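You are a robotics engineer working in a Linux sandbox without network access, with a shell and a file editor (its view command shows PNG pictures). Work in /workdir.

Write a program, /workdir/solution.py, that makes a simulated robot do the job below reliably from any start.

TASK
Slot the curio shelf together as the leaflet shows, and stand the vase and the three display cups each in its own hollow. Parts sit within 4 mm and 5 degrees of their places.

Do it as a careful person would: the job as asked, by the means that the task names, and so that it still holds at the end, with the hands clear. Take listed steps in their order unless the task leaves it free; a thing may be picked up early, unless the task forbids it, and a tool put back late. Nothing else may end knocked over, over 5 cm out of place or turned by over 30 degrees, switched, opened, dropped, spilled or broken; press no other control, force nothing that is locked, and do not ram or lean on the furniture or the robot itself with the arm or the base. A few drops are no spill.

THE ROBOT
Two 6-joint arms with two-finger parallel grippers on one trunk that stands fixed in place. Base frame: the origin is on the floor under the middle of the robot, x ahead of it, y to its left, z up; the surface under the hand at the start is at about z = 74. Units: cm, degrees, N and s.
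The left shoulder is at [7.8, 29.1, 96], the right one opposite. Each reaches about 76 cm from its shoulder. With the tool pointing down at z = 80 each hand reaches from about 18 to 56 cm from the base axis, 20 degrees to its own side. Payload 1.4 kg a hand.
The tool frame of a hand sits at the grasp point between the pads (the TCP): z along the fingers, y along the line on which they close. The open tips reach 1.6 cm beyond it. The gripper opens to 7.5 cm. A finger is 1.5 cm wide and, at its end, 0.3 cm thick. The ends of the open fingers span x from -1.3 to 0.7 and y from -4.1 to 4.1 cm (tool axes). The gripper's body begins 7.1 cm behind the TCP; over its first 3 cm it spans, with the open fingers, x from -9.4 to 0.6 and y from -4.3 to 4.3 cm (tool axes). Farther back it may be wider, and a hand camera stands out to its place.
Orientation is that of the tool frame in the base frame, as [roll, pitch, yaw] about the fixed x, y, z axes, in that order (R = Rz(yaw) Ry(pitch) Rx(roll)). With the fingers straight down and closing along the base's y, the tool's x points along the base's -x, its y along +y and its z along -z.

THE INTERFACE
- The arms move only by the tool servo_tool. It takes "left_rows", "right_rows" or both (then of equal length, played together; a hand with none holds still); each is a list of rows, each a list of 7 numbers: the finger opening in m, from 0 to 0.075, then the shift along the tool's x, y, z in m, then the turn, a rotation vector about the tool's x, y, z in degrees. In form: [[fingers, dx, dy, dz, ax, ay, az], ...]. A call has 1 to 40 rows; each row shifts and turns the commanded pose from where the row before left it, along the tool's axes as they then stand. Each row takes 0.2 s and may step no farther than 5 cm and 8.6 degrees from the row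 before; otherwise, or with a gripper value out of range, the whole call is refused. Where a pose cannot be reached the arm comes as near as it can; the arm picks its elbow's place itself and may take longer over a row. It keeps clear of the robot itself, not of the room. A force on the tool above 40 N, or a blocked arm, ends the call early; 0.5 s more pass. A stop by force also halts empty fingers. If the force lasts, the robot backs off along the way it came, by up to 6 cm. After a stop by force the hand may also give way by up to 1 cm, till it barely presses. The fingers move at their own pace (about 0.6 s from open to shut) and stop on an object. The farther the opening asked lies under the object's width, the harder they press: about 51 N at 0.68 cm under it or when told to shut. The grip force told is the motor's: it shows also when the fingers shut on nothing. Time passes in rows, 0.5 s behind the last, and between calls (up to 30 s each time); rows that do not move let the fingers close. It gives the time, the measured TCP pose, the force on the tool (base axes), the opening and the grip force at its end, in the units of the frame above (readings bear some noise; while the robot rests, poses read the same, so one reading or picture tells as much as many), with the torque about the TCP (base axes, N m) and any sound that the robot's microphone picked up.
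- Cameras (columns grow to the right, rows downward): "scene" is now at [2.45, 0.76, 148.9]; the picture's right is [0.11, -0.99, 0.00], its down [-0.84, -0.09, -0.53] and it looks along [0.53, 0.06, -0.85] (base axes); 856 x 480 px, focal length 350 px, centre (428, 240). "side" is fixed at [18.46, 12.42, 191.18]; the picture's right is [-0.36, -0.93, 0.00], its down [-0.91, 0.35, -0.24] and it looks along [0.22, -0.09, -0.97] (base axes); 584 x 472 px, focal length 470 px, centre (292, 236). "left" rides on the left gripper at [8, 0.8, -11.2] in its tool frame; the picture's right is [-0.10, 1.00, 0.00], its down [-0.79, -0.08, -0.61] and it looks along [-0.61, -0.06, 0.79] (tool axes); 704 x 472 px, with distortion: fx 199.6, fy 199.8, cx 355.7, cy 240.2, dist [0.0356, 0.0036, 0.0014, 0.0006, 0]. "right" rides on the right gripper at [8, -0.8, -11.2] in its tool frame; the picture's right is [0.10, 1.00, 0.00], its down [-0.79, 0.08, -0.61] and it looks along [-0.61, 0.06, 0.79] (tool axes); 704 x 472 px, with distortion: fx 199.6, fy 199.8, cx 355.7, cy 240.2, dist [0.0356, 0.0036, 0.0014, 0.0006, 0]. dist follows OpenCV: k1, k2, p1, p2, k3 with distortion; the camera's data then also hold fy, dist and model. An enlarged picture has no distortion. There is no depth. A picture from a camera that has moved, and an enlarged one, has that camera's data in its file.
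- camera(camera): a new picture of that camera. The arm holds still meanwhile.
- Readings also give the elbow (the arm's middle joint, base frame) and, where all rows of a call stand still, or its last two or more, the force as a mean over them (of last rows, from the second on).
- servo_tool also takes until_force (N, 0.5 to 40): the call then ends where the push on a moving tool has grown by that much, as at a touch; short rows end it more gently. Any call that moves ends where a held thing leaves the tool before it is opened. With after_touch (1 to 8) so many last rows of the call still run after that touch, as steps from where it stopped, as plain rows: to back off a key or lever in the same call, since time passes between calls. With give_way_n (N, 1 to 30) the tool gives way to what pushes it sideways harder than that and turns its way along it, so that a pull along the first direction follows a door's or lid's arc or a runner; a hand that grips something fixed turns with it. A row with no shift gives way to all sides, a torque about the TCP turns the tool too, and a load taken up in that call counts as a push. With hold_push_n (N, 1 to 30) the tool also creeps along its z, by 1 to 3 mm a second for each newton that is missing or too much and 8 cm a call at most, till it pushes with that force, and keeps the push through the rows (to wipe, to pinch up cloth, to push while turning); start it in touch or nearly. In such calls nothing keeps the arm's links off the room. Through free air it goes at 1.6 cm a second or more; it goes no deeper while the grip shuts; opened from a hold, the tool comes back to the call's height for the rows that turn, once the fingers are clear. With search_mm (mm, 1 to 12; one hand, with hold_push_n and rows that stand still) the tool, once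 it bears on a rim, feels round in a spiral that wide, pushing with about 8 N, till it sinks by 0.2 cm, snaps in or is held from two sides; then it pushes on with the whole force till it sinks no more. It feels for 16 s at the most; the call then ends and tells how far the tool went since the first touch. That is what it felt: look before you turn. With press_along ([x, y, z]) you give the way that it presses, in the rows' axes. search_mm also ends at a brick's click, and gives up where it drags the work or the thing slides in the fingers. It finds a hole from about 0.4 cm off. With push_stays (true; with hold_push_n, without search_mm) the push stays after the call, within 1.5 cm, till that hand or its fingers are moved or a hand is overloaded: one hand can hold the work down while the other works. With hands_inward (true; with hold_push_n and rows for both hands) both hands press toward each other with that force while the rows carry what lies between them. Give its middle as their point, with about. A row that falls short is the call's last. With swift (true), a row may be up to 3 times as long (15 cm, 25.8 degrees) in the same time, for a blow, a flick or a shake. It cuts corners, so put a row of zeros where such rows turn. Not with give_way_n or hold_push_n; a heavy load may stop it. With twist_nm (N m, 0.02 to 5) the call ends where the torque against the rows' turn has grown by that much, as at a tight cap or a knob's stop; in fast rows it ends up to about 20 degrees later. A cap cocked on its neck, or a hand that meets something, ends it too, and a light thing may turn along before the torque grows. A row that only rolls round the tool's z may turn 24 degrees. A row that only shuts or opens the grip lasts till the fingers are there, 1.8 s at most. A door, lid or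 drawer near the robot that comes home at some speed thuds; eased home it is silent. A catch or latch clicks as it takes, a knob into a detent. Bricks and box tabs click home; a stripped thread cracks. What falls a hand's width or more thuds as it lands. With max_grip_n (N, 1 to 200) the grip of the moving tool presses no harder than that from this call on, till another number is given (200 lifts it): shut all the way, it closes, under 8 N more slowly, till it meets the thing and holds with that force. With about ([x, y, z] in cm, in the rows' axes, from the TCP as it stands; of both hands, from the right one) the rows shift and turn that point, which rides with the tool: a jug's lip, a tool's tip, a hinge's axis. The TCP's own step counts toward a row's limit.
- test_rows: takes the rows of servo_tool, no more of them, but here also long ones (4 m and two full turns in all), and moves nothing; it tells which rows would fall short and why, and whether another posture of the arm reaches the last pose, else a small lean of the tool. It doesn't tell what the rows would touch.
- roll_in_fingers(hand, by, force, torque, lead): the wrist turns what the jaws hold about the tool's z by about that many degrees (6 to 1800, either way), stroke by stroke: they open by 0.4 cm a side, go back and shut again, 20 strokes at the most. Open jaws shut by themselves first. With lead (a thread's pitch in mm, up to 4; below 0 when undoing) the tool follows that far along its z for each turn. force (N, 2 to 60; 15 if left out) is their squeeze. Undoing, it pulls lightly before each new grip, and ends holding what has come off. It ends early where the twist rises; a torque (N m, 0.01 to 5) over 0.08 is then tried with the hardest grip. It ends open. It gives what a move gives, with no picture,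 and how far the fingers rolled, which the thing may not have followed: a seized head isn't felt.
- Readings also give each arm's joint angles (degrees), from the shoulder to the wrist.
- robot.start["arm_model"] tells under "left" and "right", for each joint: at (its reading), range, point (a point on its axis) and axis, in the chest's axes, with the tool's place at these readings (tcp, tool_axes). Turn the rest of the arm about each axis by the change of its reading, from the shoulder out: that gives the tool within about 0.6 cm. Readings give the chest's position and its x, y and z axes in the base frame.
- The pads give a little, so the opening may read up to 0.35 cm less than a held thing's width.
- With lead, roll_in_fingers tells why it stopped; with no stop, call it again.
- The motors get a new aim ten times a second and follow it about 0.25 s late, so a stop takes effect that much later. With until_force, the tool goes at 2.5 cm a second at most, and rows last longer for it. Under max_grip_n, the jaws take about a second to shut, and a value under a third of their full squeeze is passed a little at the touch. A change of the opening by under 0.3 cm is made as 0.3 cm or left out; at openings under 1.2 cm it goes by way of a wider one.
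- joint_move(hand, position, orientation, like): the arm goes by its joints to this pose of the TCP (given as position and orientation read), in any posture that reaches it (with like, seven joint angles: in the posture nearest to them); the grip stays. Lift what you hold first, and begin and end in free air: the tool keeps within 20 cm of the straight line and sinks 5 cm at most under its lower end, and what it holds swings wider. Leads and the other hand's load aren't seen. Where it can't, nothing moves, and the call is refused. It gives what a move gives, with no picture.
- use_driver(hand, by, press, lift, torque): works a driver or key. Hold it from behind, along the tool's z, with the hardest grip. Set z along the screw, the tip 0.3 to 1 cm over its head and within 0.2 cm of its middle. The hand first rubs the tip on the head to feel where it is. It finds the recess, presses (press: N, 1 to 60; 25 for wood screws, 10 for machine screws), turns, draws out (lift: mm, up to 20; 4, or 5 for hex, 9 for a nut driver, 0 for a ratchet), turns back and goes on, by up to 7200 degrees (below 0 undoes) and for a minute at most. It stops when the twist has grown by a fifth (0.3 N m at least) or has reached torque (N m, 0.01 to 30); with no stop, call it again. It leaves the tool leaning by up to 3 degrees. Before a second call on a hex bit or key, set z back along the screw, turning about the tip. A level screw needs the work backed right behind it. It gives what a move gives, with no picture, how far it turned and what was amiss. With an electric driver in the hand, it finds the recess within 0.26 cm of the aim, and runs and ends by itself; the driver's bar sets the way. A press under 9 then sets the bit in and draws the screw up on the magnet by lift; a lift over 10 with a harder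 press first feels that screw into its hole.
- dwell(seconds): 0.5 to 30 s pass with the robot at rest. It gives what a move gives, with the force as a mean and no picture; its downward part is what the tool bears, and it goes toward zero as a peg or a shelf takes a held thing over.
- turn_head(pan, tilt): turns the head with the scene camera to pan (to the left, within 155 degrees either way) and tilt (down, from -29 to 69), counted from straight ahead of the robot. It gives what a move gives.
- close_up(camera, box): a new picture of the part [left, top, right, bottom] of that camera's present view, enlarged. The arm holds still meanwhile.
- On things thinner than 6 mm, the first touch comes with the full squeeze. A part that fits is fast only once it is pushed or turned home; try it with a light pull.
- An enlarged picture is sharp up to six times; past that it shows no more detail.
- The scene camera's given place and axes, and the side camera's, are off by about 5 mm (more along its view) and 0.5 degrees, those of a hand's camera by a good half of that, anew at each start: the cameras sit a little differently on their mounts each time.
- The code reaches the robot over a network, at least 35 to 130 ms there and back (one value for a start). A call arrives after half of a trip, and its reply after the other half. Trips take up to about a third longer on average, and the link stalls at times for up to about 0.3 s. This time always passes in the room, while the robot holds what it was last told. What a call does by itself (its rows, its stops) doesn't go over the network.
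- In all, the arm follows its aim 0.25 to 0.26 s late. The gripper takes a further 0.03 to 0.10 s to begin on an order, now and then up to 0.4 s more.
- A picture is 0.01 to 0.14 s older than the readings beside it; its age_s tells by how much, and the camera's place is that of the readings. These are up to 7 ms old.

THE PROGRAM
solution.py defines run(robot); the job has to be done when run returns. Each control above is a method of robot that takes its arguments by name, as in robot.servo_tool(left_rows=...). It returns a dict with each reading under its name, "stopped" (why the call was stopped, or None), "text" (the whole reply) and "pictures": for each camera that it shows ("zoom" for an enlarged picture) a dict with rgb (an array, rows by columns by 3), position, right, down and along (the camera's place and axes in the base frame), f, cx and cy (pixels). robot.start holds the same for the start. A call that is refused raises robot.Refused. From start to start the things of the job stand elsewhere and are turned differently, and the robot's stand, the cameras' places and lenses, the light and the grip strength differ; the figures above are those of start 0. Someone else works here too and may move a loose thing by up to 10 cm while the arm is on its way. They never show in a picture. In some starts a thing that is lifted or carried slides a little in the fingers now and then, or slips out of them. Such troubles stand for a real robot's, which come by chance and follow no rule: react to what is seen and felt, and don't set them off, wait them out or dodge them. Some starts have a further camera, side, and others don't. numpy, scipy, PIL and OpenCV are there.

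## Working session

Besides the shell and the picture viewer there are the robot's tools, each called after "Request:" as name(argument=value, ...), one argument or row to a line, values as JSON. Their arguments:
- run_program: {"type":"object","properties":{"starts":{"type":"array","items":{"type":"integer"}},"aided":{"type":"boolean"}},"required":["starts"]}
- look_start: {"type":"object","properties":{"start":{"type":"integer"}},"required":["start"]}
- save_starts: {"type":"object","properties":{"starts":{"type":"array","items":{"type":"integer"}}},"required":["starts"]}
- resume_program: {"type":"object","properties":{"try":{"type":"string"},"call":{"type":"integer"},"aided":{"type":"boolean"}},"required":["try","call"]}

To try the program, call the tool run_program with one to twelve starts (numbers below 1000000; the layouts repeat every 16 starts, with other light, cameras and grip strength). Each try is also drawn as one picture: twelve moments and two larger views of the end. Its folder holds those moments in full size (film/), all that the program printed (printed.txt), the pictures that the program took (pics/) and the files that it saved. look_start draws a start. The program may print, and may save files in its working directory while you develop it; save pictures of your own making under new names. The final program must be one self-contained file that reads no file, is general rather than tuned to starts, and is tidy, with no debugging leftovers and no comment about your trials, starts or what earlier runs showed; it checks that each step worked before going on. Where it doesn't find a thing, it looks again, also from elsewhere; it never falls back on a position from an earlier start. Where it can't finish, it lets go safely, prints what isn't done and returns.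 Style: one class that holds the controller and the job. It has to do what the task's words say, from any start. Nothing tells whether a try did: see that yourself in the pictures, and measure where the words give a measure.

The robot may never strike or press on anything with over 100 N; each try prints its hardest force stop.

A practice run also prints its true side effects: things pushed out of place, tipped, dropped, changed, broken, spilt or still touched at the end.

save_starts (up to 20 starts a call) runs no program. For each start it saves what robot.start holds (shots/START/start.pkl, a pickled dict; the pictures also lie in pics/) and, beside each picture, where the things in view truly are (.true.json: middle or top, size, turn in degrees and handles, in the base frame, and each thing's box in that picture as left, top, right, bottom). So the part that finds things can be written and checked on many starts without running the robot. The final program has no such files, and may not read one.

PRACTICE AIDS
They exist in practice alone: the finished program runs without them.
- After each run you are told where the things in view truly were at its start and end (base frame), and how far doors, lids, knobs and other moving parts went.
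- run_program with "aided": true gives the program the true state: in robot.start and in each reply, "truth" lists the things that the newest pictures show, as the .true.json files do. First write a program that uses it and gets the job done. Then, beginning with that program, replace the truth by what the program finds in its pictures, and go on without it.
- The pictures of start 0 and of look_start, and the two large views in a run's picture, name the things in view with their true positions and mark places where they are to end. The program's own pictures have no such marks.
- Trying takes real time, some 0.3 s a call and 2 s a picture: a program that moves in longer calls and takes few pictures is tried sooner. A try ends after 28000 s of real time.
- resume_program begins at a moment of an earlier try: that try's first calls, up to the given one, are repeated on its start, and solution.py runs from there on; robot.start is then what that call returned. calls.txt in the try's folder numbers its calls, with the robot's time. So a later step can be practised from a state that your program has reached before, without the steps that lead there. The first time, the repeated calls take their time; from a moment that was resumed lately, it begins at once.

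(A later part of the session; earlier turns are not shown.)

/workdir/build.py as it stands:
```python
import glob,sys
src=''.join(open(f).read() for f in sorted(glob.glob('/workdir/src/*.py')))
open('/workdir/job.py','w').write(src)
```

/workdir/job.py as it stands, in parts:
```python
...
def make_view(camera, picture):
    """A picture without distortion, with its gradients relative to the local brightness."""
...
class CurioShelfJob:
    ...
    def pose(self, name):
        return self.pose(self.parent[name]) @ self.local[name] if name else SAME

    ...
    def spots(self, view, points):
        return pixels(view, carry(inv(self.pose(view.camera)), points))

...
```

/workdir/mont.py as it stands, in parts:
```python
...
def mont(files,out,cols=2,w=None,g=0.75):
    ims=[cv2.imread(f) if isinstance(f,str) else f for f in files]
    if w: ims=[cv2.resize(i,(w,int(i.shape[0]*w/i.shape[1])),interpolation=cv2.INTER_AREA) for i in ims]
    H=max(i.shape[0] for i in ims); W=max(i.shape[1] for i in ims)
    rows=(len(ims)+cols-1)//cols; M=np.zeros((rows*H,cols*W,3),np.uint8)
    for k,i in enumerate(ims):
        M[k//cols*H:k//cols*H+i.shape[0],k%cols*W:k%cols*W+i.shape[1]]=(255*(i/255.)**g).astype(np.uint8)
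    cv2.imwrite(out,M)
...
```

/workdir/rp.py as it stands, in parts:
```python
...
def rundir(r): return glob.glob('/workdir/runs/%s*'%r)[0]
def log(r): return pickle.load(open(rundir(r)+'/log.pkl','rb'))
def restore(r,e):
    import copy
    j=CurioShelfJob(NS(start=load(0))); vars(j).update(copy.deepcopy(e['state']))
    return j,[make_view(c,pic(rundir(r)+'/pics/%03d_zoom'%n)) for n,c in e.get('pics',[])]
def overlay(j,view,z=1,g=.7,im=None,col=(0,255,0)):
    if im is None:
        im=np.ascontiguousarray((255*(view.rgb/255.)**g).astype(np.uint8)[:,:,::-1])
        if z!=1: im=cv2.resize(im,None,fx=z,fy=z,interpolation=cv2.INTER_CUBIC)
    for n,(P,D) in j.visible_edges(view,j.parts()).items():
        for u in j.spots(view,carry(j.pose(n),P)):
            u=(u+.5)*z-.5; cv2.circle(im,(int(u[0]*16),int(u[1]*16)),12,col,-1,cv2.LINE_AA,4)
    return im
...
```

```bash
cd /workdir && cat src/f_arms.py src/g_plan.py
```

```text
    # ------------------------------------------------------------------ the arms

    def new_arm(self, side):
        """An arm's state: its readings, the readings aimed at and the angles commanded for that."""
        joints = np.delete(self.reading[f"{side}_joint angles"], 2)
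        return SimpleNamespace(sign=SIDES[side], joints=joints, aim=joints, command=joints,
                               way=np.zeros(6), opening=WIDE_OPEN, grip=None, parked=False,
                               bias=np.zeros(len(BIAS_DOUBT)), doubt=BIAS_DOUBT.copy())

    def hand_model(self, side, joints, bias):
        """Where the hand truly is at these readings."""
        frames = arm_frames(SIDES[side], joints)
        centre = carry(frames[..., -1, :, :], HAND_CENTRE[None])[..., 0, :]
        load = jacobian(SIDES[side], frames, centre)[..., 2] / DEGREE
        tool = arm_frames(SIDES[side], joints + bias[..., :6] + bias[..., 6:12] * load)[..., -1, :, :]
        trim = np.broadcast_to(bias[..., 15:], tool.shape[:-2] + (6,))
        return nudged(shift(*bias[..., 12:15].T) @ self.chest @ tool, trim)

    def update_hand(self, side):
        self.put(side, self.hand_model(side, self.arms[side].joints, self.arms[side].bias))

    def hand_doubt(self, side):
        """The covariance of the hand's pose, and how that pose hangs on the arm's biases."""
        arm, step = self.arms[side], 1e-4
        varied = self.hand_model(side, arm.joints, arm.bias + step * np.eye(len(arm.bias)))
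        slopes = offset(self.hand_model(side, arm.joints, arm.bias), varied).T / step
        return slopes @ arm.doubt @ slopes.T, slopes

    def learn_hand(self, side, covariance):
        """Takes the hand's pose, as just fitted to pictures, into the arm's biases."""
        arm, (expected, slopes) = self.arms[side], self.hand_doubt(side)
        gain = arm.doubt @ slopes.T @ inv(expected)
        arm.bias += gain @ offset(self.hand_model(side, arm.joints, arm.bias), self.pose(side))
        arm.bias[15:] += offset(self.hand_model(side, arm.joints, arm.bias), self.pose(side))
        arm.doubt -= gain @ (expected - covariance) @ gain.T
        arm.doubt[15:, 15:] += HAND_PLAY / 6

    def joints_for(self, side, hands):
        """The readings at which the hand is truly at these poses."""
        def solve(poses):
            return arm_joints(SIDES[side], inv(self.chest) @ poses)[0]

        joints = wanted = solve(hands)
        for _ in range(4):
            joints = joints + wanted - solve(self.hand_model(side, joints, self.arms[side].bias))
            joints[..., 2] = np.maximum(joints[..., 2], ELBOW_BEND + 8)
        return np.clip(joints, LOWEST + 2, HIGHEST - 2)

    def note(self, reply):
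        self.reading = reply
        for side, arm in self.arms.items():
            arm.joints = np.delete(reply[f"{side}_joint angles"], 2)
            self.update_hand(side)

    def play(self, side, aims, rest=3, free=True, **options):
        """Leads an arm through these readings, commanding ahead of them by the joints' friction.

        After a move through free air, what the readings lag is allowed for from then on."""
        arm = self.arms[side]
        commands, arm.parked = [arm.command], False
        for aim in aims:
            way = np.clip(arm.way + (aim - arm.aim) / 0.1, -1, 1)
            command = commands[-1] + aim - arm.aim + FRICTION * (way - arm.way)
            step = untwist(inv(arm_frames(arm.sign, commands[-1])[-1]) @ arm_frames(arm.sign, command)[-1])
            parts = 1 + int(max(norm(step[:3]) / 4.5, norm(step[3:]) / (8 * DEGREE)))
            commands += list(np.linspace(commands[-1], command, parts + 1)[1:])
            arm.aim, arm.way, arm.command = aim, way, command
        tools = arm_frames(arm.sign, np.array(commands + commands[-1:] * rest))[:, -1]
        steps = untwist(inv(tools[:-1]) @ tools[1:]).round(9)
        rows = np.c_[np.full(len(steps), arm.opening / 100), steps[:, :3] / 100, steps[:, 3:] / DEGREE]
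        for end in range((len(rows) - 1) % 40 + 1, len(rows) + 1, 40):
            self.note(self.robot.servo_tool(**{f"{side}_rows": rows[max(end - 40, 0):end].tolist()},
                                            **options))
            if self.reading["stopped"] or "out of reach" in self.reading["text"]:
                arm.aim, arm.command, arm.way = arm.joints, arm.joints, np.zeros(6)
                raise Trouble(f"the {side} arm stopped: {self.reading['stopped'] or 'out of reach'}")
        if free:
            arm.aim = arm.joints

    def set_fingers(self, side, opening, **options):
        self.arms[side].opening = opening
        self.play(side, [], rest=2, free=False, **options)

    def glide(self, side, hand, speed=0.7, free=True):
        """Moves the hand in a straight line from where it is aimed."""
        arm = self.arms[side]
        start = self.hand_model(side, arm.aim, arm.bias)
        line = self.joints_for(side, nudged(start, np.linspace(0, 1, 5)[:, None] * offset(start, hand)))
        self.play(side, paced(arm.sign, line + arm.aim - line[0], speed), free=free)

    def glide_by(self, side, way, speed=0.7, free=True):
        self.glide(side, shift(*way) @ self.hand_model(side, self.arms[side].aim, self.arms[side].bias),
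                   speed, free)

    def move(self, side, hand, way):
        """Brings the hand to rest at a pose, heading this way.

        Every joint comes in from the same side each time, so that a second approach takes
        out what friction left of the first."""
        arm = self.arms[side]
        far = np.abs(self.joints_for(side, hand) - arm.aim).max() > 12
        if far:
            arm.bias[15:] = arm.doubt[15:] = arm.doubt[:, 15:] = 0
            arm.doubt[15:, 15:] = HAND_PLAY
        goal, before = self.joints_for(side, shift(*np.outer(way, [0, -2.5])) @ hand)
        back = before - goal
        sides = np.where(np.abs(back) > RUN_UP / 3, np.sign(back), [1, -1, -1, 1, -1, 1])
        before = goal + sides * np.maximum(np.abs(back), RUN_UP)
        corners = self.path(side, before) if far else [arm.aim, before]
        run_in = 1 - np.linspace(1, 0, 9)[:, None] ** 2
        self.play(side, np.vstack([paced(arm.sign, corners, 2.8), before + run_in * (goal - before)]))

    def park(self, side):
        """Lifts an arm out of the way and out of the head's view."""
        arm = self.arms[side]
        if not arm.parked:
            self.play(side, paced(arm.sign, self.path(side, PARKED), 3), rest=2)
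            arm.parked = True

    # ------------------------------------------------------------------ planning

    def arm_balls(self, side, joints, opening):
        """The centres of balls that fill the hand and the forearm."""
        frames = self.chest @ arm_frames(SIDES[side], joints)
        elbow, forearm_end, wrist = (frames[..., k, None, :3, 3] for k in (2, 3, 4))
        forearm = elbow + np.linspace(0, 1, 5)[:, None] * (forearm_end - elbow)
        return np.concatenate([carry(frames[..., -1, :, :], hand_balls(opening)), forearm, wrist], -2)

    def strain(self, side, hands):
        """The joint angles for hand poses, and a cost that grows toward the arm's limits."""
        joints, spare = arm_joints(SIDES[side], inv(self.chest) @ hands)
        margin = np.minimum(joints - LOWEST, HIGHEST - joints).min(-1)
        cost = np.exp((9 - np.maximum(margin, 9)) / 6) + 3 * np.exp(-np.maximum(spare, 0) / 2)
        return joints, np.where((margin > 9) & (spare > 0.2), cost, np.inf)

    def awkwardness(self, side, parts, holds, obstacles):
        """For each part pose and grip, the cost of working there; endless where the arm can't.

        An empty hand comes and goes along its fingers, a loaded one goes straight up or down."""
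        hands = (parts[:, None] @ [g.pose for g in holds])[:, :, None]
        joints, costs = self.strain(side, shift(z=[0, 0, 0, 2, 4]) @ hands @ shift(z=[0, -2.5, -5, 0, 0]))
        costs = costs.max(-1)
        reached = np.nonzero(np.isfinite(costs))
        openings = np.array([[g.opening] for g in holds])[reached[1]]
        gaps = clearance(self.arm_balls(side, joints[reached], openings), obstacles, 7.5) - ARM_RADII
        crowding = (np.maximum(1 - gaps.min(1) / ARM_MARGINS, 0) ** 2).sum(1)
        costs[reached] += np.where((gaps / ARM_MARGINS).min((1, 2)) > 0.15, crowding, np.inf)
        return costs

    def meeting(self, name, side, given, taken):
        """The cheapest pose of a part at which it can pass from this hand to the other."""
        count, rng = 1200, np.random.default_rng(1)
        turns = rng.normal(size=(count, 3)) * ([0, 0, 3] if name in VESSELS else 1.6)
        parts = twist(np.c_[rng.uniform((28, -14, 88), (42, 14, 108), (count, 3)), turns])
        arms = (side, given), (OTHER[side], taken)
        ways = [self.strain(s, parts[:, None] @ g.pose @ shift(z=[0, -7])) for s, g in arms]
        costs = sum(cost.max(1) + ((joints[:, 0, 4:] - [90, 0]) ** 2).sum(1) / 130 ** 2
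                    for joints, cost in ways) + (parts[:, 2, 3] - 88) / 25
        best = np.argsort(costs)[:40]
        ours, theirs = [self.arm_balls(s, joints[best], g.opening)
                        for (s, g), (joints, _) in zip(arms, ways)]
        obstacles = self.room + self.solids(without=[name])
        gaps = [(clearance(centres, obstacles, 10) - ARM_RADII).min((1, 2)) for centres in (ours, theirs)]
        gaps += [(norm(a[:, 0, -6:, None] - b[:, 0, None], axis=-1) - ARM_RADII[-1] - ARM_RADII).min((1, 2))
                 for a, b in ((ours, theirs), (theirs, ours))]
        gap = np.min(gaps, 0)
        costs = costs[best] + np.where(gap > 2.5, np.maximum(1 - gap / 6, 0) * 2, np.inf)
        return costs.min(), parts[best[costs.argmin()]]

    def plan(self, name, target):
        """The best way to bring a part to its target: the hand and grip that take it or hold
        it, and for a hand-over the other hand's grip and the pose at which they meet."""
        holds, obstacles = GRIPS[name], self.room + self.solids(without=[name])
        holder, own = self.parent[name], np.array([g.cost for g in holds])
        if holder in SIDES:
            firsts = [SimpleNamespace(**{**vars(self.arms[holder].grip), "pose": inv(self.local[name])})]
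            taking = {holder: np.zeros(1)}
        else:
            firsts = holds
            taking = {side: own + self.awkwardness(side, self.pose(name)[None], holds, obstacles)[0]
                      for side in SIDES}

        def placing(side, candidates):
            return self.awkwardness(side, target @ symmetries(name), candidates, obstacles).min(0)

        plans = []
        for side, costs in taking.items():
            costs = costs + placing(side, firsts)
            plans.append(SimpleNamespace(cost=costs.min(), side=side, grip=firsts[costs.argmin()],
                                         next_grip=None))
        for side, costs in taking.items():
            if min(p.cost for p in plans) < costs.min() + HAND_OVER_COST + 1.5:
                continue
            some = np.argsort(costs)[:min(40, np.isfinite(costs).sum())]
            if len(some):
                last = own + placing(side, holds)
                lasts = np.argsort(last)[:20]
                back = own + HAND_OVER_COST + (clashes([holds[k] for k in lasts], holds)
                                               + last[lasts, None]).min(0)
                onward = np.minimum(own + placing(OTHER[side], holds), back + 2)
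                pairs = costs[some, None] + clashes([firsts[k] for k in some], holds) + onward
                for i, k in zip(*np.unravel_index(np.argsort(pairs, None)[:150], pairs.shape)):
                    if pairs[i, k] + HAND_OVER_COST + 1.5 < min(p.cost for p in plans):
                        cost, where = self.meeting(name, side, firsts[some[i]], holds[k])
                        plans.append(SimpleNamespace(
                            cost=pairs[i, k] + HAND_OVER_COST + cost, side=side, grip=firsts[some[i]],
                            next_grip=holds[k], meeting=where))
        return min(plans, key=lambda p: p.cost)

    def path(self, side, goal):
        """Corners, in joint angles, of a short way to the goal that keeps well clear of things."""
        arm, load = self.arms[side], self.family(side)
        obstacles = self.room + self.solids(without=load) + self.arm_solids(OTHER[side])
        cargo = np.vstack([np.empty((0, 3))] + [carry(self.local[n], SHAPES[n].cloud) for n in load])

        def corners(joints):
            raised = joints + np.outer([0, 0.12, 0.25, 0.5, 1], (PARKED - joints) * [0, 1, 1, 1, 0, 0])
            tool = self.chest @ arm_frames(arm.sign, joints)[-1]
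            shifts = np.array([(0, 0, 6), (0, 0, 13), (0, 0, 22), (-8, 0, 3), (-15, 0, 7),
                               (0, 9 * arm.sign, 5), -10 * tool[:3, 2]])
            moved, costs = self.strain(side, shift(*shifts.T) @ tool)
            return np.vstack([raised, moved[np.isfinite(costs)]])

        def cost(starts, ends):
            joints = np.linspace(starts, ends, 20, axis=-2)
            tools = self.hand_model(side, joints, arm.bias)
            balls = self.arm_balls(side, joints + arm.bias[:6], self.reading[f"{side}_width"])
            gaps = np.minimum((clearance(balls, obstacles, 9) - ARM_RADII).min(-1),
                              clearance(carry(tools, cargo), obstacles, 5).min(-1, initial=5))
            length = norm((ends - starts) * [1, 1, 0.7, 0.5, 0.4, 0.3], axis=-1)
            return length * (1 + (np.maximum(4.5 - gaps, 0) ** 4).mean(-1) / 3) + 500 * (gaps < 0).sum(-1)

        firsts, lasts = corners(arm.aim), corners(goal)
        total = (cost(*np.broadcast_arrays(arm.aim, firsts))[:, None] + cost(*np.broadcast_arrays(lasts, goal))
                 + cost(*np.broadcast_arrays(firsts[:, None], lasts)))
        first, last = np.unravel_index(total.argmin(), total.shape)
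        return [arm.aim, firsts[first], lasts[last], goal]
```

```bash
cd /workdir && cat src/h_job.py devjob.py dev_solution.py rp.py
```

```text
    # ------------------------------------------------------------------ looking

    def look_around(self):
        """Surveys the table from the head, with both arms out of the way."""
        for side in SIDES:
            self.park(side)
        if "scene" not in self.local:
            self.note(self.robot.turn_head(pan=0, tilt=57))
            picture = self.robot.camera(camera="scene")["pictures"]["scene"]
            self.lenses["scene"] = make_view("scene", picture)
            self.put("scene", picture_pose(picture))
            self.scene_doubt = spread((0.5, 0.5, 1), 0.5)
        self.survey(self.panorama())

    def prior(self, name):
        """How far a part may be from where the model has it, if nothing has happened to it."""
        if self.parent[name] in SIDES:
            return HELD
        return SEATED if self.parent[name] else STILL if name == "plinth" else LYING

    def look(self, side, name, doubt, step=None):
        """Fits the hand, a part and all else in sight to new pictures; for a step of the
        leaflet also to one from the head. Gives each part's agreement with them."""
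        points = carry(self.pose(name), SHAPES[name].cloud)
        if step is not None:
            below = [self.built[k] for k in STEPS[step][3]]
            points = np.vstack([points, carry(self.target(step), SHAPES[name].cloud)]
                               + [carry(self.pose(n), SHAPES[n].cloud) for n in below])
        margin = np.vstack([np.eye(3), -np.eye(3)])[:, None]
        views = [self.picture(side, (points + 3 * margin).reshape(-1, 3), 2)]
        if step is not None:
            views.append(self.picture("scene", (points + 3 * margin).reshape(-1, 3), 5))
        return self.observe(views, side, name, doubt)

    def observe(self, views, side, name, doubt):
        hands = {s: self.hand_doubt(s)[0] for s in SIDES if s == side or s == self.parent[name]}
        for step, part in self.built.items():
            self.local[part] = seat(step)
        priors = {**hands, **{n: self.prior(n) for n in self.parts() if n != "leaflet"},
                  "scene": HEAD_PLAY, name: doubt}
        result = self.best_fit(views, priors, side,
                               [self.local[side]] + self.guesses(views[0], side, 2 * hands[side]))
        if self.agreement(result, [name]) < 0.7:
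            wider = SLID if self.parent[name] in SIDES else 4 * doubt
            starts = [self.local[name]] + [s for view in views for s in self.guesses(view, name, wider)]
            result = self.best_fit(views, priors, name, starts)
        for s in hands:
            self.learn_hand(s, result.covariance[s])
        return result

    # ------------------------------------------------------------------ handling

    def take(self, side, name, grip):
        """Closes the hand on a part, where it lies or where the other hand holds it."""
        arm = self.arms[side]
        arm.opening = grip.opening
        for _ in range(5):
            hand = self.pose(name) @ grip.pose
            stand_off = 4.5 + max(0, 3 * np.sqrt(self.hand_doubt(side)[0][:3, :3].trace()) - 2)
            self.move(side, hand @ shift(z=-stand_off), hand[:3, 2])
            result = self.look(side, name, self.prior(name))
            if self.agreement(result, [name]) < FOUND:
                raise Trouble(f"the {name} isn't where it was")
            miss = offset(SAME, inv(self.pose(name) @ grip.pose) @ self.pose(side))
            if stand_off < 6 and norm(miss[:2]) < 0.25 and norm(miss[3:]) < 1.2 * DEGREE:
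                break
        self.glide_by(side, -miss[2] * self.pose(side)[:3, 2])
        self.look(side, name, self.prior(name))
        self.set_fingers(side, 0, max_grip_n=20 if name in VESSELS else 200)
        if abs(self.reading[f"{side}_width"] - grip.width) > 0.7:
            raise Trouble(f"the {side} hand has no hold of the {name}")
        self.attach(name, side)
        arm.grip = grip

    def let_go(self, side):
        """Opens the hand and draws it back along its fingers."""
        self.set_fingers(side, self.arms[side].grip.opening)
        self.glide_by(side, -5 * self.pose(side)[:3, 2], speed=0.9)

    def pick(self, side, name, grip):
        self.park(OTHER[side])
        self.take(side, name, grip)
        self.glide_by(side, 4 * Z)
        self.look(side, name, HELD)

    def hand_over(self, name, plan):
        giver, taker = plan.side, OTHER[plan.side]
        hand = plan.meeting @ inv(self.local[name])
        self.move(giver, hand, hand[:3, 2])
        self.take(taker, name, plan.next_grip)
        self.let_go(giver)
        self.park(giver)
        self.look(taker, name, HELD)

    def target(self, step):
        """Where a step's part has to go, given how the parts under it stand."""
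        kind, x, z, below = STEPS[step]
        shifts = [np.zeros(3)] * (not below)
        for k in below:
            contact = np.array([STEPS[k][1] if kind in BOARDS else x, 0, z + 0.7])
            shifts.append(carry(self.local[self.built[k]] @ inv(seat(k)), contact)[0] - contact)
        return self.pose("plinth") @ shift(*np.mean(shifts, 0)) @ seat(step)

    def miss(self, name, step):
        """How far a part's feet are beside their places, how high above them, and its lean."""
        relative = inv(self.target(step)) @ self.pose(name)
        gaps = carry(relative, feet(name)) - feet(name)
        return norm(gaps[:, :2], axis=1).max(), gaps[:, 2], lean(relative)

    def place(self, side, name, step):
        """Lines the held part up over its place, lowers it in and lets go."""
        arm, entry = self.arms[side], HOLLOW_DEPTH if name in VESSELS else TENON
        held = SimpleNamespace(**{**vars(arm.grip), "pose": inv(self.local[name])})
        costs = self.awkwardness(side, self.target(step) @ symmetries(name), [held],
                                 self.room + self.solids(without=[name]))
        self.local[name] = self.local[name] @ inv(symmetries(name)[costs.argmin()])
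        for attempt in range(8):
            height = entry + (0.6 if attempt else 2.5)
            self.move(side, shift(z=height) @ self.target(step) @ inv(self.local[name]), -Z)
            self.look(side, name, HELD, step)
            aside, above, leaning = self.miss(name, step)
            if not attempt or aside > 0.1 + 0.015 * attempt or leaning > 1.2:
                continue
            self.glide_by(side, -(above.mean() + 0.2) * Z, speed=0.4, free=False)
            self.look(side, name, HELD, step)
            aside, above, leaning = self.miss(name, step)
            if aside < 0.35 and above.max() < max(0.5 * entry, 0.2):
                break
            self.glide_by(side, 3 * Z)
        else:
            raise Trouble(f"the {name} doesn't go into its place")
        self.attach(name, "plinth")
        self.let_go(side)
        self.look(side, name, UNSEATED, step)
        aside, above, leaning = self.miss(name, step)
        if aside > 0.33 or np.abs(above).max() > 0.3 or leaning > 3.5:
            raise Trouble(f"the {name} doesn't sit right")
        self.built[step] = name

    def do_step(self, step):
        names = [n for n in parts_for(step) if n in self.local and n not in self.built.values()]
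        plans = {name: self.plan(name, self.target(step)) for name in names}
        name = min(plans, key=lambda n: plans[n].cost)
        plan = plans[name]
        if not np.isfinite(plan.cost):
            raise Trouble(f"no way to bring the {name} to its place")
        self.pick(plan.side, name, plan.grip)
        plan = self.plan(name, self.target(step))
        while plan.next_grip:
            self.hand_over(name, plan)
            plan = self.plan(name, self.target(step))
        self.place(plan.side, name, step)

    def run(self):
        self.look_around()
        for step in range(len(STEPS)):
            self.do_step(step)
        for side in SIDES:
            self.park(side)


def run(robot):
    CurioShelfJob(robot).run()
"""dev harness: logs, truth comparison, state snapshots (replay with rp.py)"""
import pickle,time,traceback,copy
from job import *
import job
np.set_printoptions(precision=2,suppress=True,linewidth=200)
TRUE={'plinth':'shelf plinth','long board':'long shelf board','medium board':'medium shelf board','short board':'short shelf board','vase':'bud vase','tall upright':'tall upright'}
class Proxy:
    def __init__(s,r): s._r=r; s.start=r.start; s.Refused=r.Refused; s.n=0; s.truth=[]; s.pics=[]; s.real=0
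    def __getattr__(s,k):
        def f(**a):
            s.n+=1; t=time.time(); r=getattr(s._r,k)(**a); s.real+=time.time()-t
            if r.get('truth'): s.truth=r['truth']
            if k=='close_up': s.pics.append(s.n)
            if r.get('stopped') or 'out of reach' in r['text'] or 'sound' in r['text'] or 'heard' in r['text']: print('   !! call',s.n,repr(r['text'][:260]))
            return r
        return f
class Dev(CurioShelfJob):
    def state(s): return copy.deepcopy({k:({a:b for a,b in v.items() if a not in('pictures','truth')} if k=='reading' else v) for k,v in vars(s).items() if k not in('robot','lenses','log','t0')})
    def say(s,*a): print('[%d %.0fs]'%(s.robot.n,s.reading['time']),*a,flush=True)
    def true(s,n):
        k=TRUE.get(n,'display cup' if 'cup' in n else n[:13]); c=[t for t in s.robot.truth if t['name']==k]
        if not c: return None
        t=min(c,key=lambda t:norm(t['centre']-s.pose(n)[:3,3])); return shift(*t['centre'])@turn(Z,t.get('yaw',0))
    def observe(s,views,side,name,*a,**k):
        s.log.append(dict(n=s.robot.n,state=s.state(),pics=list(zip(s.robot.pics[-len(views):],[v.camera for v in views])),args=(side,name,*a),kw=k,truth=s.robot.truth))
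        h=s.pose(side); l=s.local[name]; t=time.time(); r=super().observe(views,side,name,*a,**k); d=offset(h,s.pose(side)); e=offset(l,s.local[name]); s.log[-1]['after']=dict(s.local)
        out='  look %s %s ag %.2f/%.2f hand %s %.1f° part %s %.1f°'%(side[0],name,s.agreement(r,[name]),s.agreement(r),d[:3],norm(d[3:])/DEGREE,e[:3],norm(e[3:])/DEGREE)
        T,P=s.true(name),s.true('plinth')
        if T is not None and len(views)>1:
            if P is not None: s.P=P[:3,3]
            if hasattr(s,'P'): out+=' err %s'%rotate(inv(s.pose('plinth')),(s.pose(name)[:3,3]-s.pose('plinth')[:3,3])-(T[:3,3]-s.P))
        s.say(out); return r
    def miss(s,name,step):
        m=super().miss(name,step); print('        miss %.2f above %s lean %.1f  at %s'%(*m,(inv(s.target(step))@s.pose(name))[:3,3])); return m
    def take(s,side,name,grip):
        s.say('TAKE',side,name,'w',grip.width,'at',grip.pose[:3,3],'q',s.joints_for(side,s.pose(name)@grip.pose).round()); super().take(side,name,grip); s.say('  width',s.reading[side+'_width'],s.reading[side+'_gripper_force'])
    def hand_over(s,name,plan): s.say('HANDOVER',name,plan.meeting[:3,3],'cost %.1f'%plan.cost); super().hand_over(name,plan)
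    def place(s,side,name,step): s.say('PLACE',side,name,step); super().place(side,name,step); s.say('  placed; real %.0fs robot %.0fs'%(time.time()-s.t0,s.robot.real))
    def do_step(s,step,*a):
        s.log.append(dict(n=s.robot.n,state=s.state(),step=step)); return super().do_step(step,*a)
def run(robot):
    j=Dev(Proxy(robot)); j.log=[]; j.t0=time.time()
    try: j.run()
    except Exception: traceback.print_exc(limit=-4,file=__import__('sys').stdout)
    j.say('END real %.0fs'%(time.time()-j.t0)); pickle.dump(j.log,open('log.pkl','wb'))
import sys,contextlib; sys.path.insert(0,'/workdir')
import devjob
def run(robot):
    with open('log.txt','w') as f, contextlib.redirect_stdout(f): devjob.run(robot)
    print(''.join(open('log.txt').readlines()[-4:]))
"""replay: python rp.py RUN [call numbers] -> overlays in v/a.png (before=red, after=green)"""
import sys,glob,pickle,cv2,numpy as np
exec(open('/workdir/build.py').read())
from job import *; from lib0 import load,pic; from mont import mont; from types import SimpleNamespace as NS
np.set_printoptions(precision=2,suppress=True,linewidth=200)
def rundir(r): return glob.glob('/workdir/runs/%s*'%r)[0]
def log(r): return pickle.load(open(rundir(r)+'/log.pkl','rb'))
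def restore(r,e):
    import copy
    j=CurioShelfJob(NS(start=load(0))); vars(j).update(copy.deepcopy(e['state']))
    return j,[make_view(c,pic(rundir(r)+'/pics/%03d_zoom'%n)) for n,c in e.get('pics',[])]
def overlay(j,view,z=1,g=.7,im=None,col=(0,255,0)):
    if im is None:
        im=np.ascontiguousarray((255*(view.rgb/255.)**g).astype(np.uint8)[:,:,::-1])
        if z!=1: im=cv2.resize(im,None,fx=z,fy=z,interpolation=cv2.INTER_CUBIC)
    for n,(P,D) in j.visible_edges(view,j.parts()).items():
        for u in j.spots(view,carry(j.pose(n),P)):
            u=(u+.5)*z-.5; cv2.circle(im,(int(u[0]*16),int(u[1]*16)),12,col,-1,cv2.LINE_AA,4)
    return im
if __name__=='__main__':
    r=sys.argv[1]; ims=[]
    for e in log(r):
        if 'pics' in e and str(e['n']) in sys.argv[2:]:
            j,views=restore(r,e); j.local=e['after']
            for v in views:
                im=overlay(j,v); im=im if v.camera=='scene' else np.ascontiguousarray(im[::-1,::-1]); cv2.putText(im,str(e['n']),(5,20),0,.7,(0,255,255),2); ims.append(im)
    mont(ims,'/workdir/v/a.png',cols=2,g=1)
```

```bash
cd /workdir && cat runs/013_start2/log.txt && ls runs/013_start2 runs/013_start2/pics && cat runs/013_start2/calls.txt | cut -c1-150 | head -50 && cat lib0.py mont.py
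```

```text
[8 10s] TAKE left short upright 5 w 1.2 at [0.   0.52 2.1 ] q [ 61.  59.  63.  27. 131.  48.]
[10 27s]   look l short upright 5 ag 0.84/0.87 hand [-0.73 -0.69 -0.29] 2.3° part [ 0.01 -0.01 -0.  ] 0.1°
[12 31s]   look l short upright 5 ag 0.83/0.85 hand [-0.04  0.06  0.03] 0.3° part [-0.08 -0.12  0.  ] 1.1°
[14 35s]   look l short upright 5 ag 0.74/0.86 hand [0.08 0.06 0.  ] 0.1° part [-0.01 -0.01  0.  ] 0.1°
[15 37s]   width 1.16 50.8
[17 40s]   look l short upright 5 ag 0.74/0.81 hand [-0.08 -0.08 -0.11] 0.1° part [ 0.01 -0.13 -0.06] 0.5°
[17 40s] PLACE left short upright 5 0
[20 48s]   look l short upright 5 ag 0.80/0.87 hand [-0.28  0.07  0.46] 1.3° part [ 0.01  0.01 -0.01] 0.7° err [0.01 0.07 0.03]
        miss 0.80 above [4.73 4.73] lean 0.6  at [-0.07 -0.81  4.73]
[23 53s]   look l short upright 5 ag 0.79/0.89 hand [ 0.03  0.1  -0.08] 0.4° part [ 0.  0. -0.] 0.3° err [-0.01  0.12  0.03]
        miss 0.14 above [2.01 2.04] lean 0.6  at [-0.09 -0.05  2.03]
[26 58s]   look l short upright 5 ag 0.77/0.86 hand [ 0.03 -0.07  0.06] 0.1° part [ 0.01 -0.    0.  ] 0.5° err [ 0.05  0.08 -0.02]
        miss 0.10 above [1.98 1.99] lean 0.3  at [ 0.08 -0.01  1.98]
[29 61s]   look l short upright 5 ag 0.75/0.83 hand [ 0.18  0.09 -0.07] 0.2° part [-0.02  0.    0.02] 0.2° err [-0.03  0.27 -0.05]
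        miss 0.32 above [-0.06 -0.05] lean 0.1  at [-0.08  0.3  -0.05]
[33 66s]   look l short upright 5 ag 0.78/0.91 hand [-0.01  0.28 -0.11] 0.4° part [ 0.   -0.03 -0.03] 1.3° err [-0.03  0.23 -0.09]
        miss 0.38 above [-0.05 -0.12] lean 1.3  at [-0.07  0.28 -0.09]
Traceback (most recent call last):
  File "/workdir/devjob.py", line 40, in do_step
    s.log.append(dict(n=s.robot.n,state=s.state(),step=step)); return super().do_step(step,*a)
                                                                      ~~~~~~~~~~~~~~~^^^^^^^^^
  File "/workdir/job.py", line 1368, in do_step
    self.place(plan.side, name, step)
    ~~~~~~~~~~^^^^^^^^^^^^^^^^^^^^^^^
  File "/workdir/devjob.py", line 38, in place
    def place(s,side,name,step): s.say('PLACE',side,name,step); super().place(side,name,step); s.say('  placed; real %.0fs robot %.0fs'%(time.time()-s.t0,s.robot.real))
                                                                ~~~~~~~~~~~~~^^^^^^^^^^^^^^^^
  File "/workdir/job.py", line 1353, in place
    raise Trouble(f"the {name} doesn't sit right")
job.Trouble: the short upright 5 doesn't sit right
[33 66s] END real 72s
runs/013_start2:
calls.txt
film
film.png
log.pkl
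log.txt
pics
printed.txt
solution.py

runs/013_start2/pics:
000_left.json
000_left.png
000_right.json
000_right.png
000_scene.json
000_scene.png
000_side.json
000_side.png
005_scene.json
005_scene.png
006_zoom.json
006_zoom.png
007_zoom.json
007_zoom.png
008_zoom.json
008_zoom.png
009_zoom.json
009_zoom.png
012_zoom.json
012_zoom.png
014_zoom.json
014_zoom.png
017_zoom.json
017_zoom.png
020_zoom.json
020_zoom.png
024_zoom.json
024_zoom.png
025_zoom.json
025_zoom.png
027_zoom.json
027_zoom.png
028_zoom.json
028_zoom.png
031_zoom.json
031_zoom.png
032_zoom.json
032_zoom.png
034_zoom.json
034_zoom.png
035_zoom.json
035_zoom.png
039_zoom.json
039_zoom.png
040_zoom.json
040_zoom.png
1 4.1 s servo_tool
2 8.3 s servo_tool
3 9.5 s turn_head
4 9.6 s camera
5 9.8 s close_up
6 10.0 s close_up
7 10.1 s close_up
8 10.2 s close_up
9 26.7 s servo_tool
10 26.8 s close_up
11 31.3 s servo_tool
12 31.4 s close_up
13 35.2 s servo_tool
14 35.4 s close_up
15 37.0 s servo_tool
16 40.2 s servo_tool
17 40.3 s close_up
18 48.4 s servo_tool
19 48.5 s close_up
20 48.6 s close_up
21 53.0 s servo_tool
22 53.1 s close_up
23 53.2 s close_up
24 57.6 s servo_tool
25 57.8 s close_up
26 57.9 s close_up
27 61.3 s servo_tool
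28 61.4 s close_up
29 61.5 s close_up
30 63.1 s servo_tool
31 66.2 s servo_tool
32 66.3 s close_up
33 66.4 s close_up
import pickle, json, glob, numpy as np, cv2
def load(s): return pickle.load(open(f'shots/{s}/start.pkl','rb'))
def truth(s):
    out={}
    for f in glob.glob(f'shots/{s}/pics/*.true.json'):
        for t in json.load(open(f))['things']:
            out[(t['name'],tuple(t['centre']))]=t
    return list(out.values())
def pic(path):
    d=json.load(open(path+'.json'))
    for k in ('position','right','down','along'): d[k]=np.array(d[k],float)
    d['rgb']=cv2.imread(path+'.png')[:,:,::-1].copy()
    return d
def proj(c,P):
    P=np.asarray(P,float)-c['position']
    z=P@c['along']; x=P@c['right']/z; y=P@c['down']/z
    if 'dist' in c:
        k1,k2,p1,p2,k3=c['dist']; r=x*x+y*y; s=1+k1*r+k2*r*r
        x,y=x*s+2*p1*x*y+p2*(r+2*x*x), y*s+p1*(r+2*y*y)+2*p2*x*y
    return np.stack([c['cx']+c['f']*x,c['cy']+c.get('fy',c['f'])*y],-1)
def ortho(c,o,ex,ey,w,h,s):
    u,v=np.meshgrid((np.arange(int(w*s))+.5)/s-w/2,(np.arange(int(h*s))+.5)/s-h/2)
    P=np.asarray(o)+u[...,None]*np.asarray(ex)+v[...,None]*np.asarray(ey)
    q=proj(c,P).astype(np.float32)-0.5
    return cv2.remap(c['rgb'],q[...,0],q[...,1],cv2.INTER_CUBIC)
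def grid(im,w,h,s):
    im=im.copy()
    for x in range(-int(w/2),int(w/2)+1):
        u=int((x+w/2)*s); cv2.line(im,(u,0),(u,8),(0,255,255),1); cv2.putText(im,str(x),(u-6,20),0,0.35,(0,255,255))
    for y in range(-int(h/2),int(h/2)+1):
        u=int((y+h/2)*s); cv2.line(im,(0,u),(8,u),(0,255,255),1); cv2.putText(im,str(y),(10,u+4),0,0.35,(0,255,255))
    return im
def gam(im,g=0.6): return (255*(im/255.)**g).astype(np.uint8)
import sys,cv2,numpy as np
def mont(files,out,cols=2,w=None,g=0.75):
    ims=[cv2.imread(f) if isinstance(f,str) else f for f in files]
    if w: ims=[cv2.resize(i,(w,int(i.shape[0]*w/i.shape[1])),interpolation=cv2.INTER_AREA) for i in ims]
    H=max(i.shape[0] for i in ims); W=max(i.shape[1] for i in ims)
    rows=(len(ims)+cols-1)//cols; M=np.zeros((rows*H,cols*W,3),np.uint8)
    for k,i in enumerate(ims):
        M[k//cols*H:k//cols*H+i.shape[0],k%cols*W:k%cols*W+i.shape[1]]=(255*(i/255.)**g).astype(np.uint8)
    cv2.imwrite(out,M)
if __name__=='__main__':
    import glob
    d=glob.glob('/workdir/runs/%03d_*'%int(sys.argv[1]))[0]
    fs=[glob.glob(d+'/pics/%03d_*.png'%int(a))[0] for a in sys.argv[2:]]
    mont(fs,'/workdir/v/a.png',cols=2 if len(fs)<=6 else 3, w=None if len(fs)<=6 else 560)
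```

```bash
cd /workdir && python - <<'E'
s=open('rp.py').read()
s=s.replace("""    return j,[make_view(c,pic(rundir(r)+'/pics/%03d_zoom'%n)) for n,c in e.get('pics',[])]""","""    calls=[int(l.split()[0]) for l in open(rundir(r)+'/calls.txt') if 'close_up' in l]; fs=sorted(glob.glob(rundir(r)+'/pics/*_zoom.png'),key=lambda f:int(f.split('/')[-1].split('_')[0]))
    return j,[make_view(c,pic(fs[calls.index(n)][:-4])) for n,c in e.get('pics',[])]""")
open('rp.py','w').write(s)
E
python rp.py 013 26 29 33
```

```text
(no output)
```

View /workdir/v/a.png

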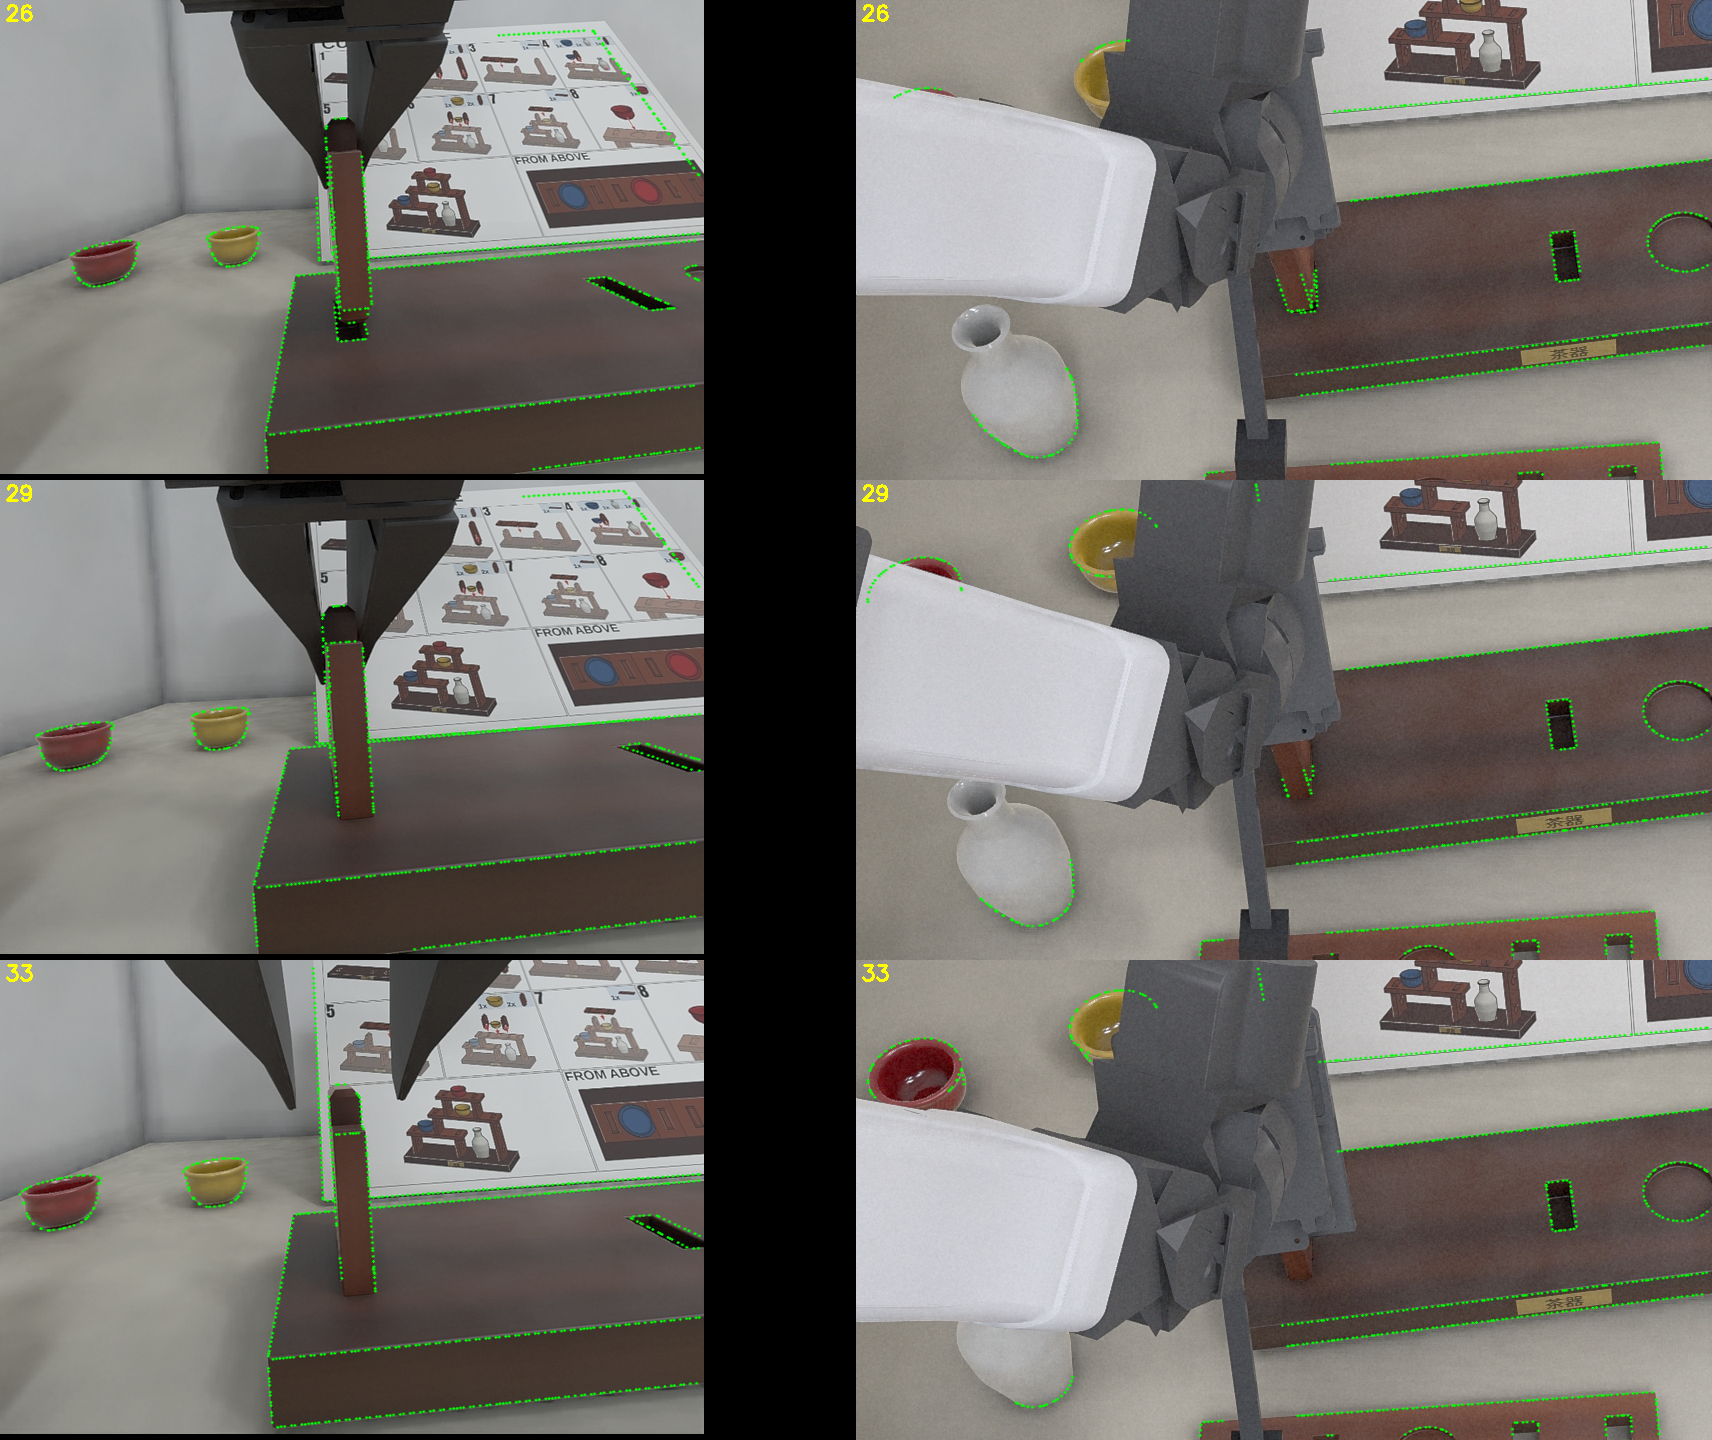

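```bash
cd /workdir && cat > t11.py <<'E'
from rp import *
r='013'; ims=[]
for e in log(r):
    if 'pics' in e and e['n'] in (17,26,29,33):
        j,views=restore(r,e); j.local=e['after']; v=views[0]
        im=overlay(j,v,z=3,g=.55); c=j.spots(v,j.pose(e['args'][1])[None,:3,3])[0]*3
        x,y=int(c[0]),int(c[1]); im=im[max(y-420,0):y+420,x-160:x+160][::-1,::-1]; ims.append(np.ascontiguousarray(im))
mont(ims,'v/a.png',cols=4,g=1)
E
python t11.py
```

```text
(no output)
```

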